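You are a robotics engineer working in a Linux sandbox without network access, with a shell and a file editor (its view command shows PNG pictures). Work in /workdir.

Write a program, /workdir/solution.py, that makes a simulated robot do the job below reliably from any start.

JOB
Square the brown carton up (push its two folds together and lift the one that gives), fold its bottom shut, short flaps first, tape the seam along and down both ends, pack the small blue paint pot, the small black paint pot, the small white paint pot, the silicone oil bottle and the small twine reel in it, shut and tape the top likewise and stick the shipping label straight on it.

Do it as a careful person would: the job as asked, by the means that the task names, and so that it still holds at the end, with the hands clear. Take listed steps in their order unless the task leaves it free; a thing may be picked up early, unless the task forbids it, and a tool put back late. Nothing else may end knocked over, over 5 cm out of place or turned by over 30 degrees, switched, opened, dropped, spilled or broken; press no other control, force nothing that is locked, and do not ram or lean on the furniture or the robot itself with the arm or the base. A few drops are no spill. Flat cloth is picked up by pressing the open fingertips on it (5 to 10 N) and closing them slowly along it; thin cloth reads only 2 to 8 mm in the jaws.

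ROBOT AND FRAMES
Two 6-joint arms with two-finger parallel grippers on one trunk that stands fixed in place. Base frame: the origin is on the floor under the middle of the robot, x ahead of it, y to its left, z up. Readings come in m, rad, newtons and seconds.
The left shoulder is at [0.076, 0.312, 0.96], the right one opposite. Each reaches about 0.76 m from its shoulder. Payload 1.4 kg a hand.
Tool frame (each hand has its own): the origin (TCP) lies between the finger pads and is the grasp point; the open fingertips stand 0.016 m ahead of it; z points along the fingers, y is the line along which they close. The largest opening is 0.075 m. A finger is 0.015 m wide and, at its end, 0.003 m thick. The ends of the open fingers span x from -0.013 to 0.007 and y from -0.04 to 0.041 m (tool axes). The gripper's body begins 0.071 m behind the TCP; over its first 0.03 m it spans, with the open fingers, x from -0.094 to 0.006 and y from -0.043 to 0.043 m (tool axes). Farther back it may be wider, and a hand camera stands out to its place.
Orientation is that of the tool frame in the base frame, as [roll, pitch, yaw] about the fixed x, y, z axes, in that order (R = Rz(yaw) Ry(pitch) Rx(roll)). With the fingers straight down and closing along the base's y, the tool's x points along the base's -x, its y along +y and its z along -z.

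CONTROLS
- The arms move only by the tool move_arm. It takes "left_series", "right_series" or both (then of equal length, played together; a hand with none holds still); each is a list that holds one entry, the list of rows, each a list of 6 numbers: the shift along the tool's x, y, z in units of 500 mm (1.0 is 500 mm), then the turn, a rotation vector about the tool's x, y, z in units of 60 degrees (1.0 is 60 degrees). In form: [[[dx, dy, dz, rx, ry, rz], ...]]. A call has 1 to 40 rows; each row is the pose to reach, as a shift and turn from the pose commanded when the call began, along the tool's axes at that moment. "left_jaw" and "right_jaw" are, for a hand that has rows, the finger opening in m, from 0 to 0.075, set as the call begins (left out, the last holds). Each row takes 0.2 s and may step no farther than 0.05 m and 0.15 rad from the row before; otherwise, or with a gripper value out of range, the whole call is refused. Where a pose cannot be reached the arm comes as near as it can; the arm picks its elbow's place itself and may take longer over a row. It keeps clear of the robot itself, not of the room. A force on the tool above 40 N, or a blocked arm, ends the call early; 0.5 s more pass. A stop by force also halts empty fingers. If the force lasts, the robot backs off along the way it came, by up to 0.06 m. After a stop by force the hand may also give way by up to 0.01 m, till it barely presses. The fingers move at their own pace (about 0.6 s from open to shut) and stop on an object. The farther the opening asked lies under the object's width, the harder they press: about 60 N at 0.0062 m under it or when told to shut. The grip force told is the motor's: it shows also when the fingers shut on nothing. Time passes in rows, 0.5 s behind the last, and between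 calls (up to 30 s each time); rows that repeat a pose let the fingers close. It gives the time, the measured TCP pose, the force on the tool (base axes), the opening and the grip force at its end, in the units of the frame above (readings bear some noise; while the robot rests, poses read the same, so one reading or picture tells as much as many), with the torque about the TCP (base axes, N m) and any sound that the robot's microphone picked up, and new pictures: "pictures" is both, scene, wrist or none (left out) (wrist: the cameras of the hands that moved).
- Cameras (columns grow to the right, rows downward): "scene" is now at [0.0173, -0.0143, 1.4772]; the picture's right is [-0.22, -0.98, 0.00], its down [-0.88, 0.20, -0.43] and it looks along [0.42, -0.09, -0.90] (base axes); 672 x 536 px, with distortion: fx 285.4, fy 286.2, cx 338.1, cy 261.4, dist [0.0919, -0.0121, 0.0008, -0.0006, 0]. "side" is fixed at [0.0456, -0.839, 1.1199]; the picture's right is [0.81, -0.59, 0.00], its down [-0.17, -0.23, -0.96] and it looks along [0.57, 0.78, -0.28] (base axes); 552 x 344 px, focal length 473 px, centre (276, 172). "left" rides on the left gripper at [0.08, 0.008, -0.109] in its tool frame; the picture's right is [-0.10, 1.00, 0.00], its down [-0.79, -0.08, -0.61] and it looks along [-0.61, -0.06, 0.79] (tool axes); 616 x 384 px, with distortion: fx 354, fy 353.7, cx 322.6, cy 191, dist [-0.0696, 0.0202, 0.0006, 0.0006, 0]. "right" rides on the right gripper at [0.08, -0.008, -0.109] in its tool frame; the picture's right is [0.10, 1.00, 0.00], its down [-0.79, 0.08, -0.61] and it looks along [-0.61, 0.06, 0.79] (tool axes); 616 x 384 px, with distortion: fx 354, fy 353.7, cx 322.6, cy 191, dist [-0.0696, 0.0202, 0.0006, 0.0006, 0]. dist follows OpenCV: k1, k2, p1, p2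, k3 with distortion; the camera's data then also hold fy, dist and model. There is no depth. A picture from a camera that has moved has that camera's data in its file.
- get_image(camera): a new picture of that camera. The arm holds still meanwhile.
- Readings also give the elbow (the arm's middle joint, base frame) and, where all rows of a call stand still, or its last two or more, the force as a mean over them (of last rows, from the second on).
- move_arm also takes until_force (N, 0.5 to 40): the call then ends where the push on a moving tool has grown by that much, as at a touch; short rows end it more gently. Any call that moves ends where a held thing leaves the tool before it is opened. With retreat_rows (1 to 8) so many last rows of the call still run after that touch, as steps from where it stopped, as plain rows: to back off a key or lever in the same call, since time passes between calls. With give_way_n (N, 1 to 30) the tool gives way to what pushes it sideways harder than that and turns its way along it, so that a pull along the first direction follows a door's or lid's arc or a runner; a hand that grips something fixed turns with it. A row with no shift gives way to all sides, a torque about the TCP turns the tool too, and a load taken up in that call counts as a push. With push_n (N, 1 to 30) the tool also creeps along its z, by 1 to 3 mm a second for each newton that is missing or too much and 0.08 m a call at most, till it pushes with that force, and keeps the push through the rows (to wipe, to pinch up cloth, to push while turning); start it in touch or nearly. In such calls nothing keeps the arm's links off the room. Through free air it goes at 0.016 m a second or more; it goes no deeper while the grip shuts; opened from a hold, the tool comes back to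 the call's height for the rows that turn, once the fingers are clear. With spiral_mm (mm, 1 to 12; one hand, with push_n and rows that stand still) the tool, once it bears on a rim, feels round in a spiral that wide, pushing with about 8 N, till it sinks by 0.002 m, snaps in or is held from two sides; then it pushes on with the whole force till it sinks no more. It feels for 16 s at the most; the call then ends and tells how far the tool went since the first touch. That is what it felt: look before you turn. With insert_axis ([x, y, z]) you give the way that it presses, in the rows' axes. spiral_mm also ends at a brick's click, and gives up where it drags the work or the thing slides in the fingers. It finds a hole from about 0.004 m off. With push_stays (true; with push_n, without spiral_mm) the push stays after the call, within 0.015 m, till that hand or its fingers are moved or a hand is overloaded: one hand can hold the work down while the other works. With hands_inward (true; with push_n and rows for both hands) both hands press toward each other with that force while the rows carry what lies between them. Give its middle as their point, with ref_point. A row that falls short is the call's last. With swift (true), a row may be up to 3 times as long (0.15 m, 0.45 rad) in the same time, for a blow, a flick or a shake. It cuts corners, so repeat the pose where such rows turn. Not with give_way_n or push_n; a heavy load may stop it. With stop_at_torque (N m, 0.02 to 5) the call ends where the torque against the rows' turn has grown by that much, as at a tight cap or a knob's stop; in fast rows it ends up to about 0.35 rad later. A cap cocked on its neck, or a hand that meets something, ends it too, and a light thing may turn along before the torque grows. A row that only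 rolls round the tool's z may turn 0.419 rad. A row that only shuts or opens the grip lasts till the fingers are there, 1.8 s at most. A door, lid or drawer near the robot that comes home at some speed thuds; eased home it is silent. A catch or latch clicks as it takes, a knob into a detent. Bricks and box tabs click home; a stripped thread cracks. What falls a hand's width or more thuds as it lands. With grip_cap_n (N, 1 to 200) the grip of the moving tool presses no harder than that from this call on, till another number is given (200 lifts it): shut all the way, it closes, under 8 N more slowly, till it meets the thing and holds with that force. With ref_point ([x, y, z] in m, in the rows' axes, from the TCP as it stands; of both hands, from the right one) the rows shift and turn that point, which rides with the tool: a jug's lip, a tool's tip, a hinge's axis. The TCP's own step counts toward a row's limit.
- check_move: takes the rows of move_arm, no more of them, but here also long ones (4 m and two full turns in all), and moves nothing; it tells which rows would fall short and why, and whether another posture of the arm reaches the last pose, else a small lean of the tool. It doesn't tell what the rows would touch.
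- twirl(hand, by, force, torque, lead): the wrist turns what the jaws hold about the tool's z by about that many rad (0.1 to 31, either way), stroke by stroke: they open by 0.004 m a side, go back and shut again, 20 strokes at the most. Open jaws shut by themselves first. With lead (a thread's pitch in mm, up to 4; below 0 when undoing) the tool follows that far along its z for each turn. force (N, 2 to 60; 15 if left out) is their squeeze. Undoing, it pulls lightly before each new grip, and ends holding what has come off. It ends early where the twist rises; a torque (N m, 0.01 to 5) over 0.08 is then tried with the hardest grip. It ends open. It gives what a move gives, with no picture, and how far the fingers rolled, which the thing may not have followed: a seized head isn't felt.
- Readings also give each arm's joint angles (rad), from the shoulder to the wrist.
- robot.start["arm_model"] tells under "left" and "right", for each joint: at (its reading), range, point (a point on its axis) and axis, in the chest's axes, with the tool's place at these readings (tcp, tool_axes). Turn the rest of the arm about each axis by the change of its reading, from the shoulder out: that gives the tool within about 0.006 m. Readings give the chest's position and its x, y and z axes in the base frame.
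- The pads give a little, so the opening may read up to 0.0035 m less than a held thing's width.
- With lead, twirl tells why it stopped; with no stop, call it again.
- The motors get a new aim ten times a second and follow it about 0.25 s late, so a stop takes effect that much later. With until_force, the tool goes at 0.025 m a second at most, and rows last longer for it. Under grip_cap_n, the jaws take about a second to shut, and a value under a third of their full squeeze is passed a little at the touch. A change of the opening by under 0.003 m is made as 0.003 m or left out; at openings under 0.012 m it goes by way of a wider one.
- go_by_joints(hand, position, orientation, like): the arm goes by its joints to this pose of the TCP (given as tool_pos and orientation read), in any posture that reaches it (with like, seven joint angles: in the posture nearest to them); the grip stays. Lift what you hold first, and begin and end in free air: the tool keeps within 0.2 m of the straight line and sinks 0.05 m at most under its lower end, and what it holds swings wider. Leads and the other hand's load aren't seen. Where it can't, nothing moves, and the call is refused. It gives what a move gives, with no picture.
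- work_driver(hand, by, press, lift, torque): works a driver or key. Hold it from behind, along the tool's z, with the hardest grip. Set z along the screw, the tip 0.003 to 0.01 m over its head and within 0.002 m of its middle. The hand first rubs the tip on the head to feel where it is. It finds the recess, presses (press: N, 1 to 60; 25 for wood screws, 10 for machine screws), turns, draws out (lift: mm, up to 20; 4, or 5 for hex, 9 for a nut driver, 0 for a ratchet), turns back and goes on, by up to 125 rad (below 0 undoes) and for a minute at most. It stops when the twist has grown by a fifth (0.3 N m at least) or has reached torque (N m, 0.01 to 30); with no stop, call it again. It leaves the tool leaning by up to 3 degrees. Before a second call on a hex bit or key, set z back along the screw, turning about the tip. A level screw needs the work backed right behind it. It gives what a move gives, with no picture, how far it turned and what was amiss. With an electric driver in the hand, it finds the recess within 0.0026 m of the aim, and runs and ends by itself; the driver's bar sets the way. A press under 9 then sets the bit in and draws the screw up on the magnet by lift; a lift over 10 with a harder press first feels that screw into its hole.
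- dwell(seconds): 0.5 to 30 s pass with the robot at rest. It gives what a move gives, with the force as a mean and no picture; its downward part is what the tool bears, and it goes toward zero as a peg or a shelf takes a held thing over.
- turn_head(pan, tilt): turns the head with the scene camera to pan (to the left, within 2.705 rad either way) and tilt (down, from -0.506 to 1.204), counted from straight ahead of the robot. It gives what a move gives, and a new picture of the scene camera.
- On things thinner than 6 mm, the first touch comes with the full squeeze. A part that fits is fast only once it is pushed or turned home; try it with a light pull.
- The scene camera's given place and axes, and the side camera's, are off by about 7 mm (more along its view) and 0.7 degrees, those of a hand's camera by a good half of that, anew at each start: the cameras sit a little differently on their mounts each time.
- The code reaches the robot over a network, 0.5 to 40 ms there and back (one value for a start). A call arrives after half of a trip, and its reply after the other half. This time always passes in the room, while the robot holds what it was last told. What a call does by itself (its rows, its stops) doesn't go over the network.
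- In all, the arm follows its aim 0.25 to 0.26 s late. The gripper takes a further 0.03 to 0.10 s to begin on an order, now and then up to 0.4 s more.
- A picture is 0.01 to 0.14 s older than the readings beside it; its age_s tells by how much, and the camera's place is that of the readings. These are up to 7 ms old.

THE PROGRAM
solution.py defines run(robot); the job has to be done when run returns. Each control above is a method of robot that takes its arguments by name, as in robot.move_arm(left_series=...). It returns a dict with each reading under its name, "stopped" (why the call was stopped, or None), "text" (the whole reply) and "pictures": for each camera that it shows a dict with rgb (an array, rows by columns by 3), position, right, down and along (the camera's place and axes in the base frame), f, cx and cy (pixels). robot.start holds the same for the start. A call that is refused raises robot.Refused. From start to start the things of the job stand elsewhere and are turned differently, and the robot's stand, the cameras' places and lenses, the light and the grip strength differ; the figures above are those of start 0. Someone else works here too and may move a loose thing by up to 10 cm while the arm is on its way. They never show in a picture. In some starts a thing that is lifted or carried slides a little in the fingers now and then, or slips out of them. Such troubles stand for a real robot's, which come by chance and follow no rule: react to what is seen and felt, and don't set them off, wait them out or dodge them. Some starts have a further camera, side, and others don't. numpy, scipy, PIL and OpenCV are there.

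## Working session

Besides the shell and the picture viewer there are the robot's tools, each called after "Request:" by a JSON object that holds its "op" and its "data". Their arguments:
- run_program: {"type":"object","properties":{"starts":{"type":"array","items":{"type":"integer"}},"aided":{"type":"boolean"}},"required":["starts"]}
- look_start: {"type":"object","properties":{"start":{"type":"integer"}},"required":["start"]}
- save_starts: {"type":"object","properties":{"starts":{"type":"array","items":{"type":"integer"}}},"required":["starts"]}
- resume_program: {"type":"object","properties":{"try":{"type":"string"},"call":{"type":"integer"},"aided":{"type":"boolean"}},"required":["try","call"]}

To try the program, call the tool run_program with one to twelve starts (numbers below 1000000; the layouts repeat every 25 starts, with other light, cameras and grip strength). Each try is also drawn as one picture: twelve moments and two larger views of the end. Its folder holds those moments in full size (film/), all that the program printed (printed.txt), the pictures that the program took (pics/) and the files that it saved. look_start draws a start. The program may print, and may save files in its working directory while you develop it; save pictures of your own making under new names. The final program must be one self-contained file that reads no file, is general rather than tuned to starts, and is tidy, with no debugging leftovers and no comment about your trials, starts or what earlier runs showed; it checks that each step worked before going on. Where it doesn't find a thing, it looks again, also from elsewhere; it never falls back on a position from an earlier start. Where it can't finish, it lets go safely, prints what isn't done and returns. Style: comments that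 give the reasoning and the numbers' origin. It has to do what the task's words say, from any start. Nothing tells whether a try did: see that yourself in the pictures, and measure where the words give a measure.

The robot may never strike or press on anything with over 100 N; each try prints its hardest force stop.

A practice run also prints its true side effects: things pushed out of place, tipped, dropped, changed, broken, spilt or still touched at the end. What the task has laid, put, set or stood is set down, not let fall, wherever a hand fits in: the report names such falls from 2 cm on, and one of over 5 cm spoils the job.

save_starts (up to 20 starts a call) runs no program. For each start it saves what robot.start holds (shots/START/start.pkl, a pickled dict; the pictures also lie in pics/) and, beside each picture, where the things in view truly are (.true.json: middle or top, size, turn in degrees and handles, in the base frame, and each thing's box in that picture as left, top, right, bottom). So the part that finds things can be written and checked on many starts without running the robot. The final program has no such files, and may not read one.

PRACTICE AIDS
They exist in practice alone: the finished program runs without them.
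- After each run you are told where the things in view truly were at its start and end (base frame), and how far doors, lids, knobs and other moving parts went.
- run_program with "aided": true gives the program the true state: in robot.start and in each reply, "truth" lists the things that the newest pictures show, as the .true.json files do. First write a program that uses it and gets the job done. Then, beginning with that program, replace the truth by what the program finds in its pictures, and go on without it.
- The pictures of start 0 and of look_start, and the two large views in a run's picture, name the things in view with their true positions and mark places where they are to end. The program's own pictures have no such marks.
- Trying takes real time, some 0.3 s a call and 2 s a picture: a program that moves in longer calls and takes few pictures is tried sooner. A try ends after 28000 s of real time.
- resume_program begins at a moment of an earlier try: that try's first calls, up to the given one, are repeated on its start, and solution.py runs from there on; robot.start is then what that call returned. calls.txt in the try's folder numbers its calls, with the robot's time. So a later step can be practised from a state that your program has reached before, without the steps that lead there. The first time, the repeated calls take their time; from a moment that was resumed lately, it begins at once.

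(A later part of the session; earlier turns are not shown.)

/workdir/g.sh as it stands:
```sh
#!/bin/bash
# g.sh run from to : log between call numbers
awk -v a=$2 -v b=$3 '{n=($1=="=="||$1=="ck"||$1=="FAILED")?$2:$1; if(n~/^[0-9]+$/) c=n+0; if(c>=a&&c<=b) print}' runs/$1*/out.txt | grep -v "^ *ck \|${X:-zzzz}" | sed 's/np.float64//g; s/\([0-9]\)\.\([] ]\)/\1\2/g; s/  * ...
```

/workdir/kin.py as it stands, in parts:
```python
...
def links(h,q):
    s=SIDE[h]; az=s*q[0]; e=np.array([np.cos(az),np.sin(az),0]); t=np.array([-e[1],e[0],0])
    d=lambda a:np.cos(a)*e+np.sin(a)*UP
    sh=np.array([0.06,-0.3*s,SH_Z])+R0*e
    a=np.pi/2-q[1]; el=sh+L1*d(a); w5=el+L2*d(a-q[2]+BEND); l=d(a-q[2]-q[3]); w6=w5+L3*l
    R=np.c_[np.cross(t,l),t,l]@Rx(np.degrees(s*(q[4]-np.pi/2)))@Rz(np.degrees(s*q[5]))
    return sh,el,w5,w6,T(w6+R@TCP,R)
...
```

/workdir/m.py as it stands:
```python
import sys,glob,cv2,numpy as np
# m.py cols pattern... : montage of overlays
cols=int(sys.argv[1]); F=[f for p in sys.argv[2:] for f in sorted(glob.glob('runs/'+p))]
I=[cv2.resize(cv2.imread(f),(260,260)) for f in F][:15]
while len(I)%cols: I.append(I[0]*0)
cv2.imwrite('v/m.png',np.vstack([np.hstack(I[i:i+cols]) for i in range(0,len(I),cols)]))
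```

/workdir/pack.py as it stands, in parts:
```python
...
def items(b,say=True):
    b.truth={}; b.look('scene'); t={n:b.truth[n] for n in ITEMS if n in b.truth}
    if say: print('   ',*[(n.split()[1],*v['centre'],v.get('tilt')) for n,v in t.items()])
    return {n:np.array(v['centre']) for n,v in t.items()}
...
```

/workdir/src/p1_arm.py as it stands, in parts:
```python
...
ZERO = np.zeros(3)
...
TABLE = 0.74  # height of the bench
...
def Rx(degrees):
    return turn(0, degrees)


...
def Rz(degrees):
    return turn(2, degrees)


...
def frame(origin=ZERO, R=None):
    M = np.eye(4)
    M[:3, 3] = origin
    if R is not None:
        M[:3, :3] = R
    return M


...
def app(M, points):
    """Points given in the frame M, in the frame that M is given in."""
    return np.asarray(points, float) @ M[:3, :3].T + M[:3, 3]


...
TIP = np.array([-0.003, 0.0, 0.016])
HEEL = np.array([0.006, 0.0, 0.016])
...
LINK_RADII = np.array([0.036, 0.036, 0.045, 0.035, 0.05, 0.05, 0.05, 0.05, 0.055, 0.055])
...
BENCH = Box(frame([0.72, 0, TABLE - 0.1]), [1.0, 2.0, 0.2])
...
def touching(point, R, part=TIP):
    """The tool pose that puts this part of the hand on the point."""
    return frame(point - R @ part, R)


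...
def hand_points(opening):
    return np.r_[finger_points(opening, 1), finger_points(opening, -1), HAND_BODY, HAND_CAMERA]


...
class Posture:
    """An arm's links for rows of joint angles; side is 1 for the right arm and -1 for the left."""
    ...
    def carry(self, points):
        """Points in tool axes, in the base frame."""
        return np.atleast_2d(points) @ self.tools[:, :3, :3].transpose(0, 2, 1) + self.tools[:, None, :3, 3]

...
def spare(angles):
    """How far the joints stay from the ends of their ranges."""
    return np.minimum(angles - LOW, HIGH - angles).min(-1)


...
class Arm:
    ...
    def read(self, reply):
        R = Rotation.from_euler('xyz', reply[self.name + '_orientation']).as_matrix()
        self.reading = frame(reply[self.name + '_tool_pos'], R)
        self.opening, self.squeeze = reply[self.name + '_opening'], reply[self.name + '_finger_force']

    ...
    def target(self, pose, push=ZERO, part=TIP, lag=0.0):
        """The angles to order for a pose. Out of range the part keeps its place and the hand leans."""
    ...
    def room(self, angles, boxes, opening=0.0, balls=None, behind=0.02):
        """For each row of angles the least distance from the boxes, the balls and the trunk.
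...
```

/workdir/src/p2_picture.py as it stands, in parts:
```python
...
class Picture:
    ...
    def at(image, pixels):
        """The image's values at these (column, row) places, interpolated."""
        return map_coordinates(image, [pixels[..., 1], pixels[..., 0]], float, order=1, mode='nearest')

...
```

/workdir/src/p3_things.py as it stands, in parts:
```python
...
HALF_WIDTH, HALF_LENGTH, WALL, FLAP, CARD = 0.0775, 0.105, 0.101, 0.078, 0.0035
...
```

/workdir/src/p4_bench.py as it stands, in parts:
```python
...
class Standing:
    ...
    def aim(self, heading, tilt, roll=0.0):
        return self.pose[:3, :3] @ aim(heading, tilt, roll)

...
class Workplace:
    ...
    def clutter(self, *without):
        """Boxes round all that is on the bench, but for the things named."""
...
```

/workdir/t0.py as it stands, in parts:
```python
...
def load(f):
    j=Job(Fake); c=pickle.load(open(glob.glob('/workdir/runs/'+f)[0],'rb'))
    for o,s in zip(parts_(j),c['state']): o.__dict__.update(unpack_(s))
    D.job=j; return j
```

View /workdir/v/m.png

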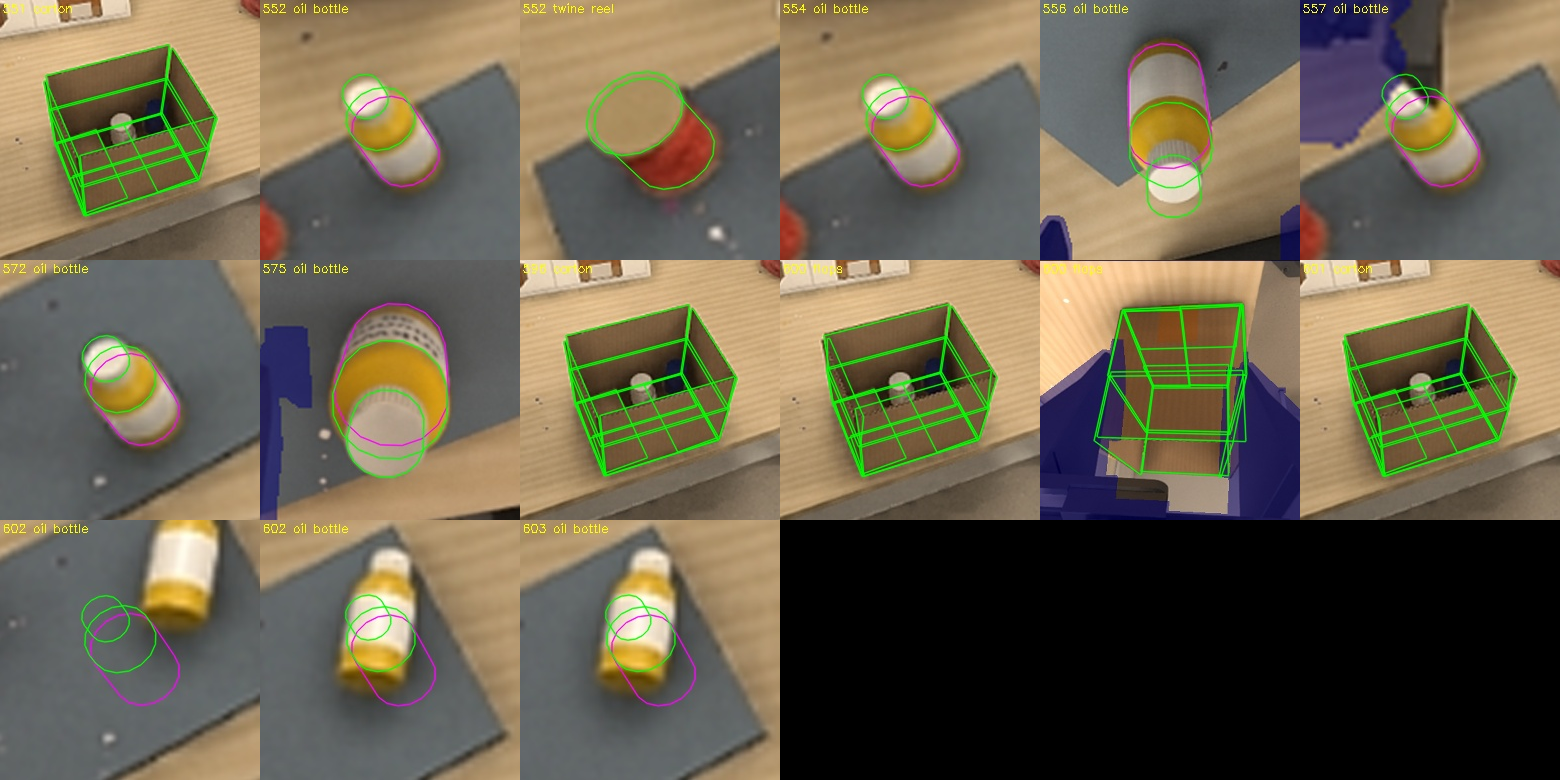

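```bash
cd /workdir && W=230 X="tip \|droop\|SHORT\|lost" ./g.sh 105_start27 369 650 | sed 's/ 0\.[0-9][0-9] 0\.[0-9][0-9] [0-9]\.[0-9] e/ e/' | cut -c1-200
```

```text
FAILED 369 ['tape_half:1932', 'climb:1494']
 386 UNSURE carton [0.48 -0.281] -6 [88 90 90 90 90] e 
 386 C [0.487 -0.202] 7 [88 90 90 90 87] e 
 flaps [54 90 54 87] bb=51 fb=53 lb=97 rb=96 ft=1
 391 C [0.487 -0.202] 5 [87 57 90 51 86] e 
 392 C [0.487 -0.203] 5 [87 58 90 51 86] e 
 395 C [0.487 -0.203] 5 [87 58 90 51 86] e [-13 -13] bb=51 fb=53 lb=97 rb=96 lw=88
 398 wrung l [17 115 135] o0 F[2 4 0] r [16 -115 148] o0 F[3 -6 -0]
 402 C [0.467 -0.272] 3 [88 57 90 50 85] 1.00 0.92 0.6 e 
 403 C [0.467 -0.272] 3 [88 57 90 50 84] 1.00 0.92 0.6 e 
 405 C [0.466 -0.272] 3 [88 57 90 50 84] 1.00 0.84 0.7 e [-15 -11] bb=51 fb=53 lb=96 rb=96 lw=88
 412 held l [6 61 191] o44 F[-1 3 9]
 413 C [0.466 -0.272] 3 [88 90 90 90 90] 1.00 0.78 0.7 e [-15 -11] bb=88 fb=90 lb=97 rb=96 ft=2 lw=88
 414 see tape gun [0.3 -0.768] 11 e 
 416 see tape gun [0.302 -0.77] 11 e [-21 -13 0] -1 
 427 held [-3 0 1] [0.2 0.4 -0.1] 0.46 roller moved [-13 -1 -1] ('e', array([-4., -7., -9]), array([-17., -8., -9]))
(1 -7 -119 -62) (1 -3 -115 -58) (1 1 -115 -55r) (1 1 -115 -47) (1 1 -115 -37) (1 1 -115 -28) (1 2 -115 -18) (1 2 -115 -14) (1 5 -112 -3) (0 8 -105 6) (0 -8 -108 2) (0 -1 -116 21) (0 6 -98 33) (0 -1 -8
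(-1 -6 -81 10r) 446 corner l [6 62 191] o44 F[1 1 8] r [21 -113 374] o22 F[2 -1 3]
(-1 -2 -79 9r) (-1 -3 -67 9) (-1 -2 -56 9r) (-1 0 -40 9r) (-1 1 -28 9r) (-1 0 -13 9r) (-1 0 1 9) (-1 1 5 9r) (-1 1 29 8r) (-1 1 38 9r) 458 laid r [24 56 375] o22 F[-1 -1 2]
 heard 459 snap
 heard 10 2
 467 C [0.467 -0.264] 3 [93 89 90 89 90] e 
 end 74 [-0.02 -0.107 0.116] [0.028 -0.107 0.136] [0.004 -0.107 0.124]
Could not tape the first half of the bottom seam: the tape does not run down the end.
FAILED 470 ['tape_half:1947', 'check_tape:1954']
 473 C [0.467 -0.264] 3 [93 89 90 88 90] e 
 flaps [89 90 90 90] bb=89 fb=90 lb=96 rb=96
 478 C [0.467 -0.264] 3 [93 89 90 89 90] e 
 479 C [0.467 -0.264] 3 [93 89 90 88 89] e 
 481 C [0.466 -0.264] 4 [92 89 90 88 89] e [-16 -11] bb=89 fb=90 lb=96 rb=96 lw=92
 485 held l [3 63 190] o44 F[-1 2 9]
 486 C [0.466 -0.264] 4 [92 90 90 90 90] e [-16 -11] bb=89 fb=90 lb=96 rb=96 bt=1 lw=92
 487 see tape gun [0.301 -0.772] 10 e 
 489 see tape gun [0.303 -0.775] 11 e [-22 -12 0] -1 
 500 held [-3 -0 0] [0.1 1.3 -0.1] 0.5 roller moved [-10 -0 -3] ('e', array([-4., -7., -9]), array([-15., -8., -9]))
(1 -3 -119 -59) (1 -3 -122 -57) (1 -3 -122 -57) (1 -1 -122 -49r) (1 0 -121 -39r) (1 1 -121 -27) (1 1 -121 -15r) (1 2 -121 -12) (0 2 -118 -9) (0 5 -120 13) (0 0 -115 25) (0 3 -101 33) (0 -1 -92 27) (-1
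(-1 0 -87 10r) (-1 -1 -75 10) (-1 0 -64 10r) (-1 1 -48 10r) (-1 2 -37 10r) (-1 1 -22 10) (-1 0 -13 10r) (-1 -1 3 10r) (-1 2 10 10) (-1 3 28 9r) (-1 3 40 10r) 531 laid r [24 57 377] o22 F[0 -3 1]
 heard 532 snap
 heard 12 1
 540 C [0.467 -0.264] 3 [93 90 90 89 90] e 
 end 180 [-0.016 -0.107 0.116] [0.028 -0.107 0.172] [0.006 -0.107 0.144]
 covered 0.97
== 544 t845 (910s) turn the carton round for the rest of the bottom seam
 545 C [0.467 -0.264] 3 [93 89 90 88 90] e 
 546 C [0.467 -0.264] 3 [93 89 90 87 90] e 
 550 C [0.468 -0.265] 4 [93 89 90 87 90] 1.00 0.47 2.0 e [-13 -12] bb=89 fb=90 lb=96 rb=96 lw=92
 DEV 553 left 126mm 21deg [-0.33 0.13 -0.23 0.08 -0.57 -0.4] 36 
 DEV 553 right 125mm 102deg [-0.33 -0.5 0.88 -0.15 -0.1 1.43] 36 
 553 wrung l [105 -34 158] o0 F[-1 1 0] r [-98 -19 149] o0 F[4 0 0]
 DEV 554 left 178mm 15deg [-0.41 -0.01 -0.21 0.27 -0.52 -0.42] 14 
 DEV 554 right 189mm 104deg [-0.43 -0.5 0.69 0.06 -0 1.36] 14 
 STOP 561 ['right'] stopped in row 16 (right hand): the arm was blocked (hand on something outside); the comma
 DEV 561 right 72mm 105deg [-0.18 0.75 -1.52 1.17 0.06 1.61] 16 STOP
Could not turn the carton round for the rest of the bottom seam: a move was stopped in row 16 (right hand): the arm was blocked (hand on something outside); the commanded pose is now the measured one.
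FAILED 561 ['turn_round:2211', 'place_carton:2424', 'place_carton:2208', 'park:1180', 'travel:450', 'go:437', 'play:508']
 566 UNSURE carton [0.475 -0.277] -91 [93 89 90 87 90] e 
 566 C [0.405 -0.161] -39 [92 89 90 90 90] e 
 flaps [90 90 90 90] bb=89 fb=90 lb=96 rb=95
 571 C [0.405 -0.16] -40 [92 90 90 91 90] e 
 572 C [0.405 -0.161] -40 [92 90 90 90 90] e 
 575 C [0.406 -0.16] -40 [92 90 90 90 90] e [-11 -12] bb=89 fb=90 lb=96 rb=95 lw=92
 579 wrung l [-85 -25 170] o0 F[1 8 0] r [78 67 142] o0 F[-2 -4 -2]
 583 C [0.47 -0.283] -141 [92 89 90 89 89] 1.00 0.82 0.7 e 
 584 C [0.47 -0.283] -141 [92 89 90 89 88] 1.00 0.82 0.7 e 
 587 C [0.47 -0.283] -141 [92 89 90 88 88] 1.00 0.75 0.8 e [-16 -10] bb=89 fb=90 lb=96 rb=95 lw=92
 590 wrung l [-34 -113 147] o0 F[-3 9 -1] r [8 113 142] o0 F[2 -8 0]
 594 C [0.464 -0.273] 171 [92 83 90 90 87] e 
 595 C [0.465 -0.273] 169 [93 83 90 91 87] 1.00 0.84 0.5 e 
 598 C [0.465 -0.273] 169 [93 83 90 91 87] 1.00 0.83 0.5 e [-15 -11] bb=89 fb=90 lb=96 rb=95 lt=1 lw=92
 601 wrung l [-24 -117 135] o0 F[4 3 0] r [0 110 149] o0 F[-2 -4 0]
 605 C [0.469 -0.27] 174 [93 81 90 91 87] 1.00 0.83 0.5 e 
 606 C [0.469 -0.27] 174 [93 80 90 92 87] 1.00 0.84 0.5 e 
 609 C [0.469 -0.27] 174 [93 80 90 92 87] 1.00 0.83 0.5 e [-14 -11] bb=89 fb=90 lb=96 rb=95 lt=1 lw=92
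 612 wrung l [-18 -117 135] o0 F[2 4 1] r [-1 110 146] o0 F[-2 -5 -0]
 616 C [0.469 -0.271] 176 [93 81 90 92 87] 1.00 0.83 0.5 e 
== 616 t1016 (1056s) tape the second half of the bottom seam
 617 C [0.469 -0.271] -4 [93 83 88 91 87] e 
 618 C [0.469 -0.271] -4 [93 85 87 90 87] 1.00 0.84 0.6 e 
 620 C [0.468 -0.271] -4 [93 85 87 90 87] 1.00 0.77 0.7 e [-15 -11] bb=89 fb=90 lb=96 rb=95 lw=92
 625 held l [-5 53 192] o44 F[-2 2 9]
 626 C [0.468 -0.27] -4 [93 90 90 90 90] e [-15 -11] bb=89 fb=90 lb=96 rb=95
 627 see tape gun [0.302 -0.771] 10 e 
 629 see tape gun [0.302 -0.775] 11 e [-23 -12 0] -1 
 640 held [-1 -0 3] [0 1.1 0.1] 0.57 roller moved [1 -0 -0] ('e', array([-10., -7., -5]), array([-15., -8., -5]))
(1 0 -119 -41) (1 -14 -84 -47r) (1 -14 -46 -49) Could not tape the second half of the bottom seam: the roller does not meet the wall.
FAILED 646 ['tape_half:1932', 'climb:1494']
 heard 652 snap
```

```bash
cd /workdir && cat t0.py; sed -n '551,562p' runs/105_start27/calls.txt; grep "SHORT 55[23]" runs/105_start27/out.txt; python3 m.py 5 '105_start27/o03[4-9]*' '105_start27/o0550*' '105_start27/o064*'; ls runs/105_start27/film
```

```text
import sys,pickle,numpy as np,glob
S={'__name__':'sol'}; exec(compile(open('/workdir/solution.py').read(),'solution.py','exec'),S); globals().update({k:v for k,v in S.items() if k[0]!='_'}); unpack_=S['unpack_']
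class Fake:
    class Refused(Exception): pass
    start=pickle.load(open('/workdir/shots/0/start.pkl','rb'))
def load(f):
    j=Job(Fake); c=pickle.load(open(glob.glob('/workdir/runs/'+f)[0],'rb'))
    for o,s in zip(parts_(j),c['state']): o.__dict__.update(unpack_(s))
    D.job=j; return j
551 862.5 s move_arm
552 863.3 s move_arm
553 864.3 s move_arm
554 865.0 s move_arm
555 866.0 s move_arm
556 866.7 s move_arm
557 867.4 s move_arm
558 868.2 s move_arm
559 876.9 s move_arm
560 878.2 s move_arm
561 882.4 s move_arm
562 883.2 s move_arm
    SHORT 552 left hand out of reach, approached as far as the arm can row 1 (row 1: the arm would meet the other arm; short by 0.007 m and 0.0 rad)
    SHORT 553 left hand out of reach, approached as far as the arm can row 1 (row 1: the arm would meet the other arm; short by 0.012 m and 0.017 rad)
00_0s.png
01_580s.png
02_894s.png
03_993s.png
04_1086s.png
05_1128s.png
06_1210s.png
07_1259s.png
08_1307s.png
09_1332s.png
10_1363s.png
11_1435s.png
```

View /workdir/v/m.png

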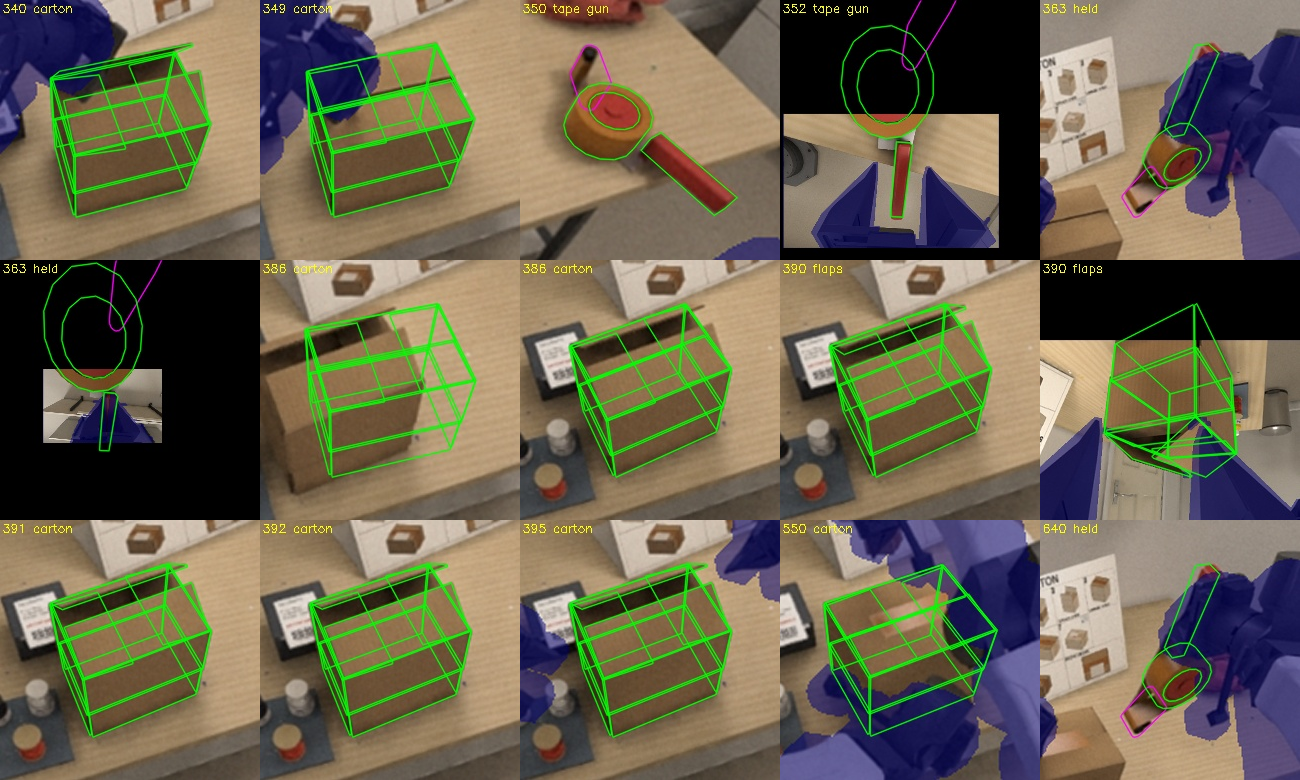

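```bash
cd /workdir && cat > /tmp/a.py <<'EOF'
exec(open('t0.py').read())
j=load('105_start27/ck0544.pkl'); c=j.carton; L,R=j.left,j.right
print(j.edge, j.home[:2,3], np.degrees(L.zero).round(1), np.degrees(R.zero).round(1))
def pts(arm,pose,push=ZERO,part=TIP):
    q=arm.target(pose,push,part); at=Posture(arm.side,q); H=hand_points(0)
    return np.r_[at.carry(H)[0],at.links[0]], np.r_[np.zeros(len(H)),LINK_RADII], q, len(H)
def gap(a,b):
    d=cdist(a[0],b[0])-a[1][:,None]-b[1][None]; i,k=np.unravel_index(d.argmin(),d.shape)
    return round(d.min(),3), (i-a[3]) if i>=a[3] else tuple(hand_points(0)[i].round(3)), (k-b[3]) if k>=b[3] else tuple(hand_points(0)[k].round(3)), a[0][i].round(2), b[0][k].round(2)
for y in (-0.225,-0.265):
  for heading in (4,-20,-50,-90):
    M=frame([0.467,y,TABLE+0.147],Rz(heading)); half=HALF_WIDTH
    near,far=app(M,[[-half-0.004,0.023,0],[half+0.006,0.007,0.01]])
    for F in (0,5):
        a=pts(L,touching(near, aim(np.interp(heading, [-100, 30], [-68, -50]), 52, 90)),F*Rz(heading)[:,0]); b=pts(R,touching(far, aim(heading, 0), HEEL),-F*Rz(heading)[:,0],HEEL)
        print(y,heading,F,*gap(a,b),round(spare(a[2]),2),round(spare(b[2]),2))
EOF
python /tmp/a.py | sed 's/np.float64//g'
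```

```text
0.3200000000000002 [ 0.46  -0.276] [ 1.4  0.7 -0.9  0.4 -0.5 -4.9] [ 0.  -0.5  1.   1.7  4.2 -2.1]
-0.225 4 0 0.046 1 4 [ 0.29 -0.14  1.04] [ 0.31 -0.26  1.09] 0.68 0.03
-0.225 4 5 0.048 1 4 [ 0.3  -0.13  1.05] [ 0.31 -0.26  1.09] 0.67 0.04
-0.225 -20 0 0.098 ((0.006), (0.043), (-0.073)) ((0.103), (0.02), (-0.117)) [ 0.39 -0.12  0.98] [ 0.45 -0.19  1.02] 0.6 0.03
-0.225 -20 5 0.072 ((-0.025), (0.043), (-0.073)) ((0.103), (0.02), (-0.117)) [ 0.38 -0.13  1.  ] [ 0.43 -0.18  1.03] 0.59 0.03
-0.225 -50 0 0.129 ((-0.057), (0.043), (-0.073)) ((0.103), (-0.02), (-0.117)) [ 0.38 -0.13  0.98] [ 0.45 -0.22  1.03] 0.48 0.03
-0.225 -50 5 0.096 ((-0.025), (0.043), (-0.073)) ((0.103), (0.02), (-0.117)) [ 0.41 -0.12  1.01] [ 0.47 -0.18  1.05] 0.46 0.03
-0.225 -90 0 0.114 ((-0.088), (0.043), (-0.073)) ((0.103), (-0.02), (-0.117)) [ 0.41 -0.13  0.99] [ 0.47 -0.21  1.04] 0.33 0.34
-0.225 -90 5 0.093 ((-0.057), (0.043), (-0.073)) ((0.103), (-0.02), (-0.117)) [ 0.42 -0.13  1.  ] [ 0.46 -0.19  1.06] 0.31 0.32
-0.265 4 0 0.025 1 4 [ 0.29 -0.18  1.04] [ 0.31 -0.28  1.09] 0.71 0.03
-0.265 4 5 0.029 1 4 [ 0.31 -0.17  1.05] [ 0.31 -0.28  1.09] 0.7 0.03
-0.265 -20 0 0.08 ((-0.097), (0.028), (-0.071)) 9 [ 0.31 -0.22  0.97] [ 0.23 -0.3   1.05] 0.62 0.03
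-0.265 -20 5 0.07 ((-0.025), (0.043), (-0.073)) ((0.103), (0.02), (-0.117)) [ 0.39 -0.17  1.  ] [ 0.43 -0.22  1.03] 0.61 0.03
-0.265 -50 0 0.126 ((-0.057), (0.043), (-0.073)) ((0.103), (-0.02), (-0.117)) [ 0.38 -0.17  0.98] [ 0.45 -0.26  1.03] 0.51 0.03
-0.265 -50 5 0.094 ((-0.025), (0.043), (-0.073)) ((0.103), (0.02), (-0.117)) [ 0.41 -0.15  1.01] [ 0.47 -0.22  1.05] 0.49 0.03
-0.265 -90 0 0.113 ((-0.088), (0.043), (-0.073)) ((0.103), (-0.02), (-0.117)) [ 0.41 -0.17  0.99] [ 0.47 -0.25  1.04] 0.37 0.32
-0.265 -90 5 0.091 ((-0.057), (0.043), (-0.073)) ((0.103), (-0.02), (-0.117)) [ 0.42 -0.17  1.  ] [ 0.46 -0.23  1.06] 0.35 0.29
```

```bash
cd /workdir && cat >> /tmp/a.py <<'EOF'
print()
for y in (-0.225,-0.28):
  for heading in (20,4):
    M=frame([0.467,y,TABLE+0.147],Rz(heading)); half=HALF_WIDTH
    near,far=app(M,[[-half-0.004-0.015,0.023,0],[half+0.006+0.015,0.007,0.01]])
    for lh,lt,rl in ((-52,52,0),(-60,52,0),(-52,62,0),(-60,62,0),(-52,52,8),(-52,52,16),(-56,58,10)):
        a=pts(L,touching(near, aim(lh, lt, 90))); P=touching(far, Rx(rl)@aim(heading, 0), HEEL); b=pts(R,P,ZERO,HEEL)
        print(y,heading,lh,lt,rl,gap(a,b)[:3],round(spare(a[2]),2),b[2].round(2),L.room(a[2][None],[BENCH,*j.clutter('carton')]).round(3))
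EOF
python /tmp/a.py | sed 's/np.float64//g' | tail -28
```

```text
-0.225 20 -52 52 0 ((0.004), np.int64(1), np.int64(4)) 0.74 [ 0.24  1.06  0.47  1.31  1.5  -0.08] [0.026]
-0.225 20 -60 52 0 ((0.015), np.int64(1), np.int64(4)) 0.63 [ 0.24  1.06  0.47  1.31  1.5  -0.08] [0.034]
-0.225 20 -52 62 0 ((0.025), np.int64(1), np.int64(9)) 0.71 [ 0.24  1.06  0.47  1.31  1.5  -0.08] [0.024]
-0.225 20 -60 62 0 ((0.038), ((-0.088), (0.043), (-0.087)), np.int64(9)) 0.62 [ 0.24  1.06  0.47  1.31  1.5  -0.08] [0.034]
-0.225 20 -52 52 8 ((0.014), np.int64(1), np.int64(4)) 0.74 [ 0.19  1.06  0.47  1.31  1.36 -0.09] [0.026]
-0.225 20 -52 52 16 ((0.022), np.int64(1), np.int64(9)) 0.74 [ 0.14  1.07  0.47  1.31  1.22 -0.11] [0.026]
-0.225 20 -56 58 10 ((0.033), ((-0.088), (0.043), (-0.087)), np.int64(9)) 0.67 [ 0.18  1.06  0.47  1.31  1.32 -0.1 ] [0.03]
-0.225 4 -52 52 0 ((0.043), ((-0.088), (0.043), (-0.087)), np.int64(9)) 0.72 [0.16 1.06 0.47 1.3  1.5  0.14] [0.034]
-0.225 4 -60 52 0 ((0.052), ((-0.088), (0.043), (-0.087)), np.int64(9)) 0.61 [0.16 1.06 0.47 1.3  1.5  0.14] [0.043]
-0.225 4 -52 62 0 ((0.052), ((-0.088), (0.043), (-0.087)), np.int64(9)) 0.69 [0.16 1.06 0.47 1.3  1.5  0.14] [0.032]
-0.225 4 -60 62 0 ((0.062), ((-0.088), (0.043), (-0.073)), np.int64(9)) 0.6 [0.16 1.06 0.47 1.3  1.5  0.14] [0.042]
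-0.225 4 -52 52 8 ((0.047), ((-0.088), (0.043), (-0.087)), np.int64(9)) 0.72 [0.11 1.06 0.47 1.3  1.35 0.12] [0.034]
-0.225 4 -52 52 16 ((0.051), ((-0.088), (0.043), (-0.087)), np.int64(9)) 0.72 [0.07 1.07 0.47 1.3  1.21 0.1 ] [0.034]
-0.225 4 -56 58 10 ((0.059), ((-0.088), (0.043), (-0.073)), np.int64(9)) 0.66 [0.1  1.07 0.47 1.3  1.32 0.12] [0.038]
-0.28 20 -52 52 0 ((-0.027), np.int64(1), np.int64(9)) 0.68 [ 0.14  1.06  0.47  1.35  1.5  -0.18] [0.022]
-0.28 20 -60 52 0 ((-0.011), np.int64(1), np.int64(4)) 0.66 [ 0.14  1.06  0.47  1.35  1.5  -0.18] [0.028]
-0.28 20 -52 62 0 ((-0.013), np.int64(1), np.int64(9)) 0.73 [ 0.14  1.06  0.47  1.35  1.5  -0.18] [0.018]
-0.28 20 -60 62 0 ((0.01), np.int64(1), np.int64(9)) 0.64 [ 0.14  1.06  0.47  1.35  1.5  -0.18] [0.025]
-0.28 20 -52 52 8 ((-0.02), np.int64(1), np.int64(9)) 0.68 [ 0.09  1.06  0.47  1.35  1.36 -0.2 ] [0.022]
-0.28 20 -52 52 16 ((-0.014), np.int64(1), np.int64(9)) 0.68 [ 0.04  1.06  0.47  1.35  1.21 -0.22] [0.022]
-0.28 20 -56 58 10 ((0.0), np.int64(1), np.int64(9)) 0.69 [ 0.08  1.06  0.47  1.35  1.32 -0.21] [0.022]
-0.28 4 -52 52 0 ((0.008), np.int64(1), np.int64(9)) 0.75 [0.07 1.06 0.47 1.32 1.5  0.03] [0.022]
-0.28 4 -60 52 0 ((0.028), ((-0.088), (0.043), (-0.087)), np.int64(9)) 0.64 [0.07 1.06 0.47 1.32 1.5  0.03] [0.029]
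-0.28 4 -52 62 0 ((0.025), np.int64(1), np.int64(9)) 0.72 [0.07 1.06 0.47 1.32 1.5  0.03] [0.02]
-0.28 4 -60 62 0 ((0.037), ((-0.088), (0.043), (-0.087)), np.int64(9)) 0.63 [0.07 1.06 0.47 1.32 1.5  0.03] [0.028]
-0.28 4 -52 52 8 ((0.016), np.int64(1), np.int64(9)) 0.75 [0.02 1.06 0.47 1.32 1.35 0.02] [0.022]
-0.28 4 -52 52 16 ((0.023), np.int64(1), np.int64(9)) 0.75 [-0.03  1.07  0.47  1.32  1.21 -0.  ] [0.022]
-0.28 4 -56 58 10 ((0.033), ((-0.088), (0.043), (-0.087)), np.int64(9)) 0.68 [0.   1.06 0.47 1.32 1.32 0.01] [0.025]
```

```bash
cd /workdir && cat > solution.py <<'EOF'
import numpy as np,sys
def run(robot):
    sys.stdout=open('out.txt','w',buffering=1)
    def show(r): print({k:v for k,v in r.items() if 'hand' in k or k in('stopped','time') or 'tool_pos' in k or 'orient' in k})
    show(robot.start)
    z=[[[0,0,0,0,0,0]]]
    r=robot.move_arm(left_series=[[[0,0,-0.02*i/4,0,0,0] for i in range(1,5)]],right_series=[[[0,0,-0.02*i/4,0,0,0] for i in range(1,5)]]); show(r)
    r=robot.move_arm(left_series=[[[0,-0.03*i/0.5,0,0,0,0] for i in range(1,21)]],right_series=[[[0,0,-0.004*i/0.5,0,0,0.05*i] for i in range(1,21)]]); show(r); print(r['text'][:900])
    r=robot.move_arm(left_series=z,right_series=z); show(r)
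    r=robot.move_arm(left_series=[[[0,0.03*i/0.5,0,0,0,0] for i in range(1,11)]]); show(r)
    # out of reach
    r=robot.move_arm(left_series=[[[-0.03*i/0.5,0,-0.01*i/0.5,0,0,0] for i in range(1,21)]],right_series=[[[0,0,0.002*i/0.5,0,0,-0.03*i] for i in range(1,21)]]); show(r); print(r['text'][:900])
    r=robot.move_arm(left_series=z,right_series=z); show(r)
EOF
```

```text
(no output)
```

Request:
{"op": "run_program", "data": {"starts": [0], "aided": true}}

```text
start 0: the program ran to its end; ended at 9 s after 6 calls; force stops 0; side effects: none; picture: runs/106_start0/film.png
truly, at the start (base frame, m): brown carton middle [0.503, -0.131, 0.742], turned -96.0 degrees; small blue paint pot middle [0.487, 0.254, 0.776], turned -89.0 degrees; brown carton inside top [0.459, -0.126, 0.821], turned -96.0 degrees; small black paint pot middle [0.499, 0.177, 0.776], turned -81.0 degrees; small white paint pot middle [0.512, 0.1, 0.776], turned -73.0 degrees; silicone oil bottle middle [0.413, 0.209, 0.783], turned -81.0 degrees; small twine reel middle [0.428, 0.12, 0.772], turned 99.0 degrees; shipping label middle [0.621, 0.033, 0.815], turned -87.0 degrees; brown carton left bottom flap middle [0.42, -0.095, 0.748], turned to 0.0 degrees (shut 90.0, open 0.0); brown carton front bottom flap middle [0.414, -0.122, 0.742], turned to 0.0 degrees (shut 90.0, open 0.0); brown carton back bottom flap middle [0.397, -0.276, 0.751], turned to 0.0 degrees (shut 90.0, open 0.0); brown carton left wall middle [0.506, -0.104, 0.748], turned to 2.0 degrees (shut 90.0, open 0.0); brown carton right bottom flap middle [0.398, -0.303, 0.744], turned to -0.0 degrees (shut 90.0, open 0.0); brown carton back wall middle [0.487, -0.285, 0.751], turned to 178.0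 degrees (shut 90.0, open 0.0); brown carton right wall middle [0.484, -0.313, 0.744], turned to 2.0 degrees (shut 90.0, open 0.0); brown carton left top flap middle [0.592, -0.113, 0.748], turned to 0.0 degrees (shut 90.0, open 0.0)
truly, at the end (base frame, m): brown carton middle [0.503, -0.131, 0.742], turned -96.0 degrees; small blue paint pot middle [0.487, 0.254, 0.776], turned -89.0 degrees; brown carton inside top [0.459, -0.126, 0.821], turned -96.0 degrees; small black paint pot middle [0.499, 0.177, 0.776], turned -81.0 degrees; small white paint pot middle [0.512, 0.1, 0.776], turned -73.0 degrees; silicone oil bottle middle [0.413, 0.209, 0.783], turned -81.0 degrees; small twine reel middle [0.428, 0.12, 0.772], turned 99.0 degrees; shipping label middle [0.621, 0.033, 0.815], turned -87.0 degrees; brown carton left bottom flap middle [0.42, -0.095, 0.748], turned to 0.0 degrees (shut 90.0, open 0.0); brown carton front bottom flap middle [0.414, -0.122, 0.742], turned to 0.0 degrees (shut 90.0, open 0.0); brown carton back bottom flap middle [0.397, -0.276, 0.751], turned to 0.0 degrees (shut 90.0, open 0.0); brown carton left wall middle [0.506, -0.104, 0.748], turned to 2.0 degrees (shut 90.0, open 0.0); brown carton right bottom flap middle [0.398, -0.303, 0.744], turned to -0.0 degrees (shut 90.0, open 0.0); brown carton back wall middle [0.487, -0.285, 0.751], turned to 178.0 degrees (shut 90.0, open 0.0); brown carton right wall middle [0.484, -0.313, 0.744], turned to 2.0 degrees (shut 90.0, open 0.0); brown carton left top flap middle [0.592, -0.113, 0.748], turned to 0.0 degrees (shut 90.0, open 0.0)
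truly, parts that move: brown carton left bottom flap turns from 90 (shut) to 0 (open) degrees: 0 at the start, 0 to 0 on the way, 0 at the end; brown carton front bottom flap turns from 90 (shut) to 0 (open) degrees: 0 at the start, 0 to 0 on the way, 0 at the end; brown carton back bottom flap turns from 90 (shut) to 0 (open) degrees: 0 at the start, 0 to 0 on the way, 0 at the end; brown carton left wall turns from 90 (shut) to 0 (open) degrees: 2 at the start, 2 to 2 on the way, 2 at the end; brown carton right bottom flap turns from 90 (shut) to 0 (open) degrees: -0 at the start, -0 to -0 on the way, -0 at the end; brown carton back wall turns from 90 (shut) to 0 (open) degrees: 178 at the start, 178 to 178 on the way, 178 at the end; brown carton right wall turns from 90 (shut) to 0 (open) degrees: 2 at the start, 2 to 2 on the way, 2 at the end; brown carton left top flap turns from 90 (shut) to 0 (open) degrees: 0 at the start, 0 to 0 on the way, 0 at the end
```

```bash
cd /workdir && cut -c1-520 runs/106*/out.txt | grep -v "^left_\|^right_\|^chest\|^head\|^time"
```

```text
{'stopped': None, 'time': 0.0, 'left_tool_pos': [0.2536, 0.47, 0.9786], 'left_orientation': [3.14, -0.011, -3.138], 'right_tool_pos': [0.312, -0.1141, 0.981], 'right_orientation': [3.131, -0.005, -3.138]}
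{'stopped': None, 'time': 1.4, 'left_tool_pos': [0.2527, 0.4694, 0.9853], 'left_orientation': [3.141, -0.014, -3.138], 'right_tool_pos': [0.311, -0.1149, 0.988], 'right_orientation': [3.135, -0.009, -3.138]}
{'stopped': None, 'time': 3.9, 'left_tool_pos': [0.2529, 0.1702, 0.9881], 'left_orientation': [-3.138, -0.012, 3.141], 'right_tool_pos': [0.3109, -0.114, 1.0218], 'right_orientation': [-3.136, -0.017, 2.663], 'right hand out of reach, approached as far as the arm can': 'row 10 (row 10: joint 4 at its end (1 is at the shoulder); short by 0.004 m and 0.035 rad)'}
right hand out of reach, approached as far as the arm can: row 10 (row 10: joint 4 at its end (1 is at the shoulder); short by 0.004 m and 0.035 rad)
left joints allow a turn about the tool's z of: [2.793, -1.571]
right joints allow a turn about the tool's z of: [1.047, -0.175]
c
{'stopped': None, 'time': 4.6, 'left_tool_pos': [0.2531, 0.1701, 0.9881], 'left_orientation': [-3.136, -0.01, 3.14], 'right_tool_pos': [0.3109, -0.1142, 1.022], 'right_orientation': [-3.136, -0.017, 2.663]}
{'stopped': None, 'time': 7.1, 'left_tool_pos': [0.2532, 0.4684, 0.9879], 'left_orientation': [3.136, -0.005, -3.136], 'right_tool_pos': [0.311, -0.1141, 1.0221], 'right_orientation': [-3.138, -0.017, 2.663]}
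{'stopped': None, 'time': 8.2, 'left_tool_pos': [0.3398, 0.4745, 1.0152], 'left_orientation': [3.124, 0.021, -3.142], 'left hand out of reach, approached as far as the arm can': 'row 3 (row 3: joint 4 at its end (1 is at the shoulder); short by 0.009 m and 0.0 rad)', 'right_tool_pos': [0.3118, -0.1146, 1.0215], 'right_orientation': [3.133, -0.011, 2.744]}
left hand out of reach, approached as far as the arm can: row 3 (row 3: joint 4 at its end (1 is at the shoulder); short by 0.009 m and 0.0 rad)
left joints allow a turn about the tool's z of: [1.571, -2.618]
right joints allow a turn about the tool's z of: [1.047, -3.142]
ch
{'stopped': None, 'time': 8.9, 'left_tool_pos': [0.3399, 0.4745, 1.0152], 'left_orientation': [3.124, 0.021, -3.142], 'right_tool_pos': [0.3117, -0.1146, 1.0216], 'right_orientation': [3.133, -0.011, 2.744]}
```

```bash
cd /workdir && cat > solution.py <<'EOF'
import numpy as np,sys
def run(robot):
    sys.stdout=open('out.txt','w',buffering=1)
    def show(t,r): print(t,{k[:11]:v for k,v in r.items() if ' hand' in k or k in('stopped',) or 'left_tool_pos' in k or 'left_ft' in k or 'left_ori' in k})
    z=[[[0,0,0,0,0,0]]*3]
    r=robot.move_arm(left_series=[[[-0.15*i/10/0.5,-0.1*i/10/0.5,0.1*i/10/0.5,0,0,0] for i in range(1,11)]],left_jaw=0.0); show('over',r)
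    r=robot.move_arm(left_series=[[[0,0,0.15*i/15/0.5,0,0,0] for i in range(1,16)]]); show('press',r)
    r=robot.move_arm(left_series=[z[0]*7],right_series=[[[0,0,-0.01*i/0.5,0,0,0] for i in range(1,22)]]); show('other short',r)
    r=robot.move_arm(left_series=z); show('null',r)
    r=robot.move_arm(left_series=[[[0,0,0,0,0,-0.13*i] for i in range(1,30)]]); show('own short',r)
    r=robot.move_arm(left_series=z); show('null',r)
    r=robot.move_arm(left_series=[[[0,0,-0.02*i/4/0.5,0,0,0] for i in range(1,5)]]); show('up 20',r)
EOF
```

```text
(no output)
```

Request:
{"op": "run_program", "data": {"starts": [0], "aided": true}}

```text
start 0: the program ran to its end; ended at 15 s after 7 calls; force stops 0; side effects: none; picture: runs/107_start0/film.png
truly, at the start (base frame, m): brown carton middle [0.503, -0.131, 0.742], turned -96.0 degrees; small blue paint pot middle [0.487, 0.254, 0.776], turned -89.0 degrees; brown carton inside top [0.459, -0.126, 0.821], turned -96.0 degrees; small black paint pot middle [0.499, 0.177, 0.776], turned -81.0 degrees; small white paint pot middle [0.512, 0.1, 0.776], turned -73.0 degrees; silicone oil bottle middle [0.413, 0.209, 0.783], turned -81.0 degrees; small twine reel middle [0.428, 0.12, 0.772], turned 99.0 degrees; shipping label middle [0.621, 0.033, 0.815], turned -87.0 degrees; brown carton left bottom flap middle [0.42, -0.095, 0.748], turned to 0.0 degrees (shut 90.0, open 0.0); brown carton front bottom flap middle [0.414, -0.122, 0.742], turned to 0.0 degrees (shut 90.0, open 0.0); brown carton back bottom flap middle [0.397, -0.276, 0.751], turned to 0.0 degrees (shut 90.0, open 0.0); brown carton left wall middle [0.506, -0.104, 0.748], turned to 2.0 degrees (shut 90.0, open 0.0); brown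 carton right bottom flap middle [0.398, -0.303, 0.744], turned to -0.0 degrees (shut 90.0, open 0.0); brown carton back wall middle [0.487, -0.285, 0.751], turned to 178.0 degrees (shut 90.0, open 0.0); brown carton right wall middle [0.484, -0.313, 0.744], turned to 2.0 degrees (shut 90.0, open 0.0); brown carton left top flap middle [0.592, -0.113, 0.748], turned to 0.0 degrees (shut 90.0, open 0.0)
truly, at the end (base frame, m): brown carton middle [0.503, -0.131, 0.742], turned -96.0 degrees; small blue paint pot middle [0.487, 0.254, 0.776], turned -89.0 degrees; brown carton inside top [0.459, -0.126, 0.821], turned -96.0 degrees; small black paint pot middle [0.499, 0.177, 0.776], turned -81.0 degrees; small white paint pot middle [0.512, 0.1, 0.776], turned -73.0 degrees; silicone oil bottle middle [0.413, 0.209, 0.783], turned -81.0 degrees; small twine reel middle [0.428, 0.12, 0.772], turned 99.0 degrees; shipping label middle [0.621, 0.033, 0.815], turned -87.0 degrees; order board middle [0.458, 0.17, 0.743], turned -81.0 degrees; brown carton left bottom flap middle [0.42, -0.095, 0.748], turned to 0.0 degrees (shut 90.0, open 0.0); brown carton front bottom flap middle [0.414, -0.122, 0.742], turned to 0.0 degrees (shut 90.0, open 0.0); yellow towel middle [0.735, 0.286, 0.762], its own corners [[0.679, 0.33, 0.741], [0.641, 0.246, 0.768], [0.667, 0.219, 0.741], [0.875, 0.224, 0.743]], 28% lying open; brown carton back bottom flap middle [0.397, -0.276, 0.751], turned to 0.0 degrees (shut 90.0, open 0.0); brown carton left wall middle [0.506, -0.104, 0.748], turned to 2.0 degrees (shut 90.0, open 0.0); brown carton right bottom flap middle [0.398, -0.303, 0.744], turned to -0.0 degrees (shut 90.0, open 0.0); brown carton back wall middle [0.487, -0.285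, 0.751], turned to 178.0 degrees (shut 90.0, open 0.0)
truly, parts that move: brown carton left bottom flap turns from 90 (shut) to 0 (open) degrees: 0 at the start, 0 to 0 on the way, 0 at the end; brown carton front bottom flap turns from 90 (shut) to 0 (open) degrees: 0 at the start, 0 to 0 on the way, 0 at the end; brown carton back bottom flap turns from 90 (shut) to 0 (open) degrees: 0 at the start, 0 to 0 on the way, 0 at the end; brown carton left wall turns from 90 (shut) to 0 (open) degrees: 2 at the start, 2 to 2 on the way, 2 at the end; brown carton right bottom flap turns from 90 (shut) to 0 (open) degrees: -0 at the start, -0 to -0 on the way, -0 at the end; brown carton back wall turns from 90 (shut) to 0 (open) degrees: 178 at the start, 178 to 178 on the way, 178 at the end; brown carton right wall turns from 90 (shut) to 0 (open) degrees: 2 at the start, 2 to 2 on the way, 2 at the end; brown carton left top flap turns from 90 (shut) to 0 (open) degrees: 0 at the start, 0 to 0 on the way, 0 at the end
```

```bash
cd /workdir && cut -c1-300 runs/107*/out.txt
```

```text
over {'stopped': None, 'left_tool_p': [0.3993, 0.3713, 0.8791], 'left_orient': [-3.14, -0.014, 3.138], 'left_ft_for': [-1.6, -0.8, 0.9]}
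press {'stopped': None, 'left_tool_p': [0.4053, 0.3724, 0.7524], 'left_orient': [3.14, 0.002, 3.138], 'left_ft_for': [-1.2, -0.6, 12.9]}
other short {'stopped': None, 'left_tool_p': [0.4052, 0.3725, 0.7524], 'left_orient': [3.14, 0.002, 3.138], 'left_ft_for': [-1.6, -0.7, 11.5], 'right hand ': 'row 5 (row 5: joint 4 at its end (1 is at the shoulder); short by 0.008 m and 0.0 rad)'}
null {'stopped': None, 'left_tool_p': [0.4052, 0.3725, 0.7524], 'left_orient': [3.14, 0.002, 3.138], 'left_ft_for': [-1.2, -0.5, 12.7]}
own short {'stopped': None, 'left_tool_p': [0.4153, 0.3656, 0.7569], 'left_orient': [3.138, -0.068, -0.809], 'left_ft_for': [-2.2, 0.3, 18.2], 'left hand o': 'row 18 (row 18: joint 6 at its end (1 is at the shoulder); short by 0.002 m and 0.07 rad)'}
null {'stopped': None, 'left_tool_p': [0.4152, 0.3656, 0.7569], 'left_orient': [3.138, -0.068, -0.809], 'left_ft_for': [-2.5, -0.9, 18.5]}
up 20 {'stopped': None, 'left_tool_p': [0.4149, 0.3656, 0.7592], 'left_orient': [3.14, -0.068, -0.809], 'left_ft_for': [1.1, -0.8, 7.5]}
```

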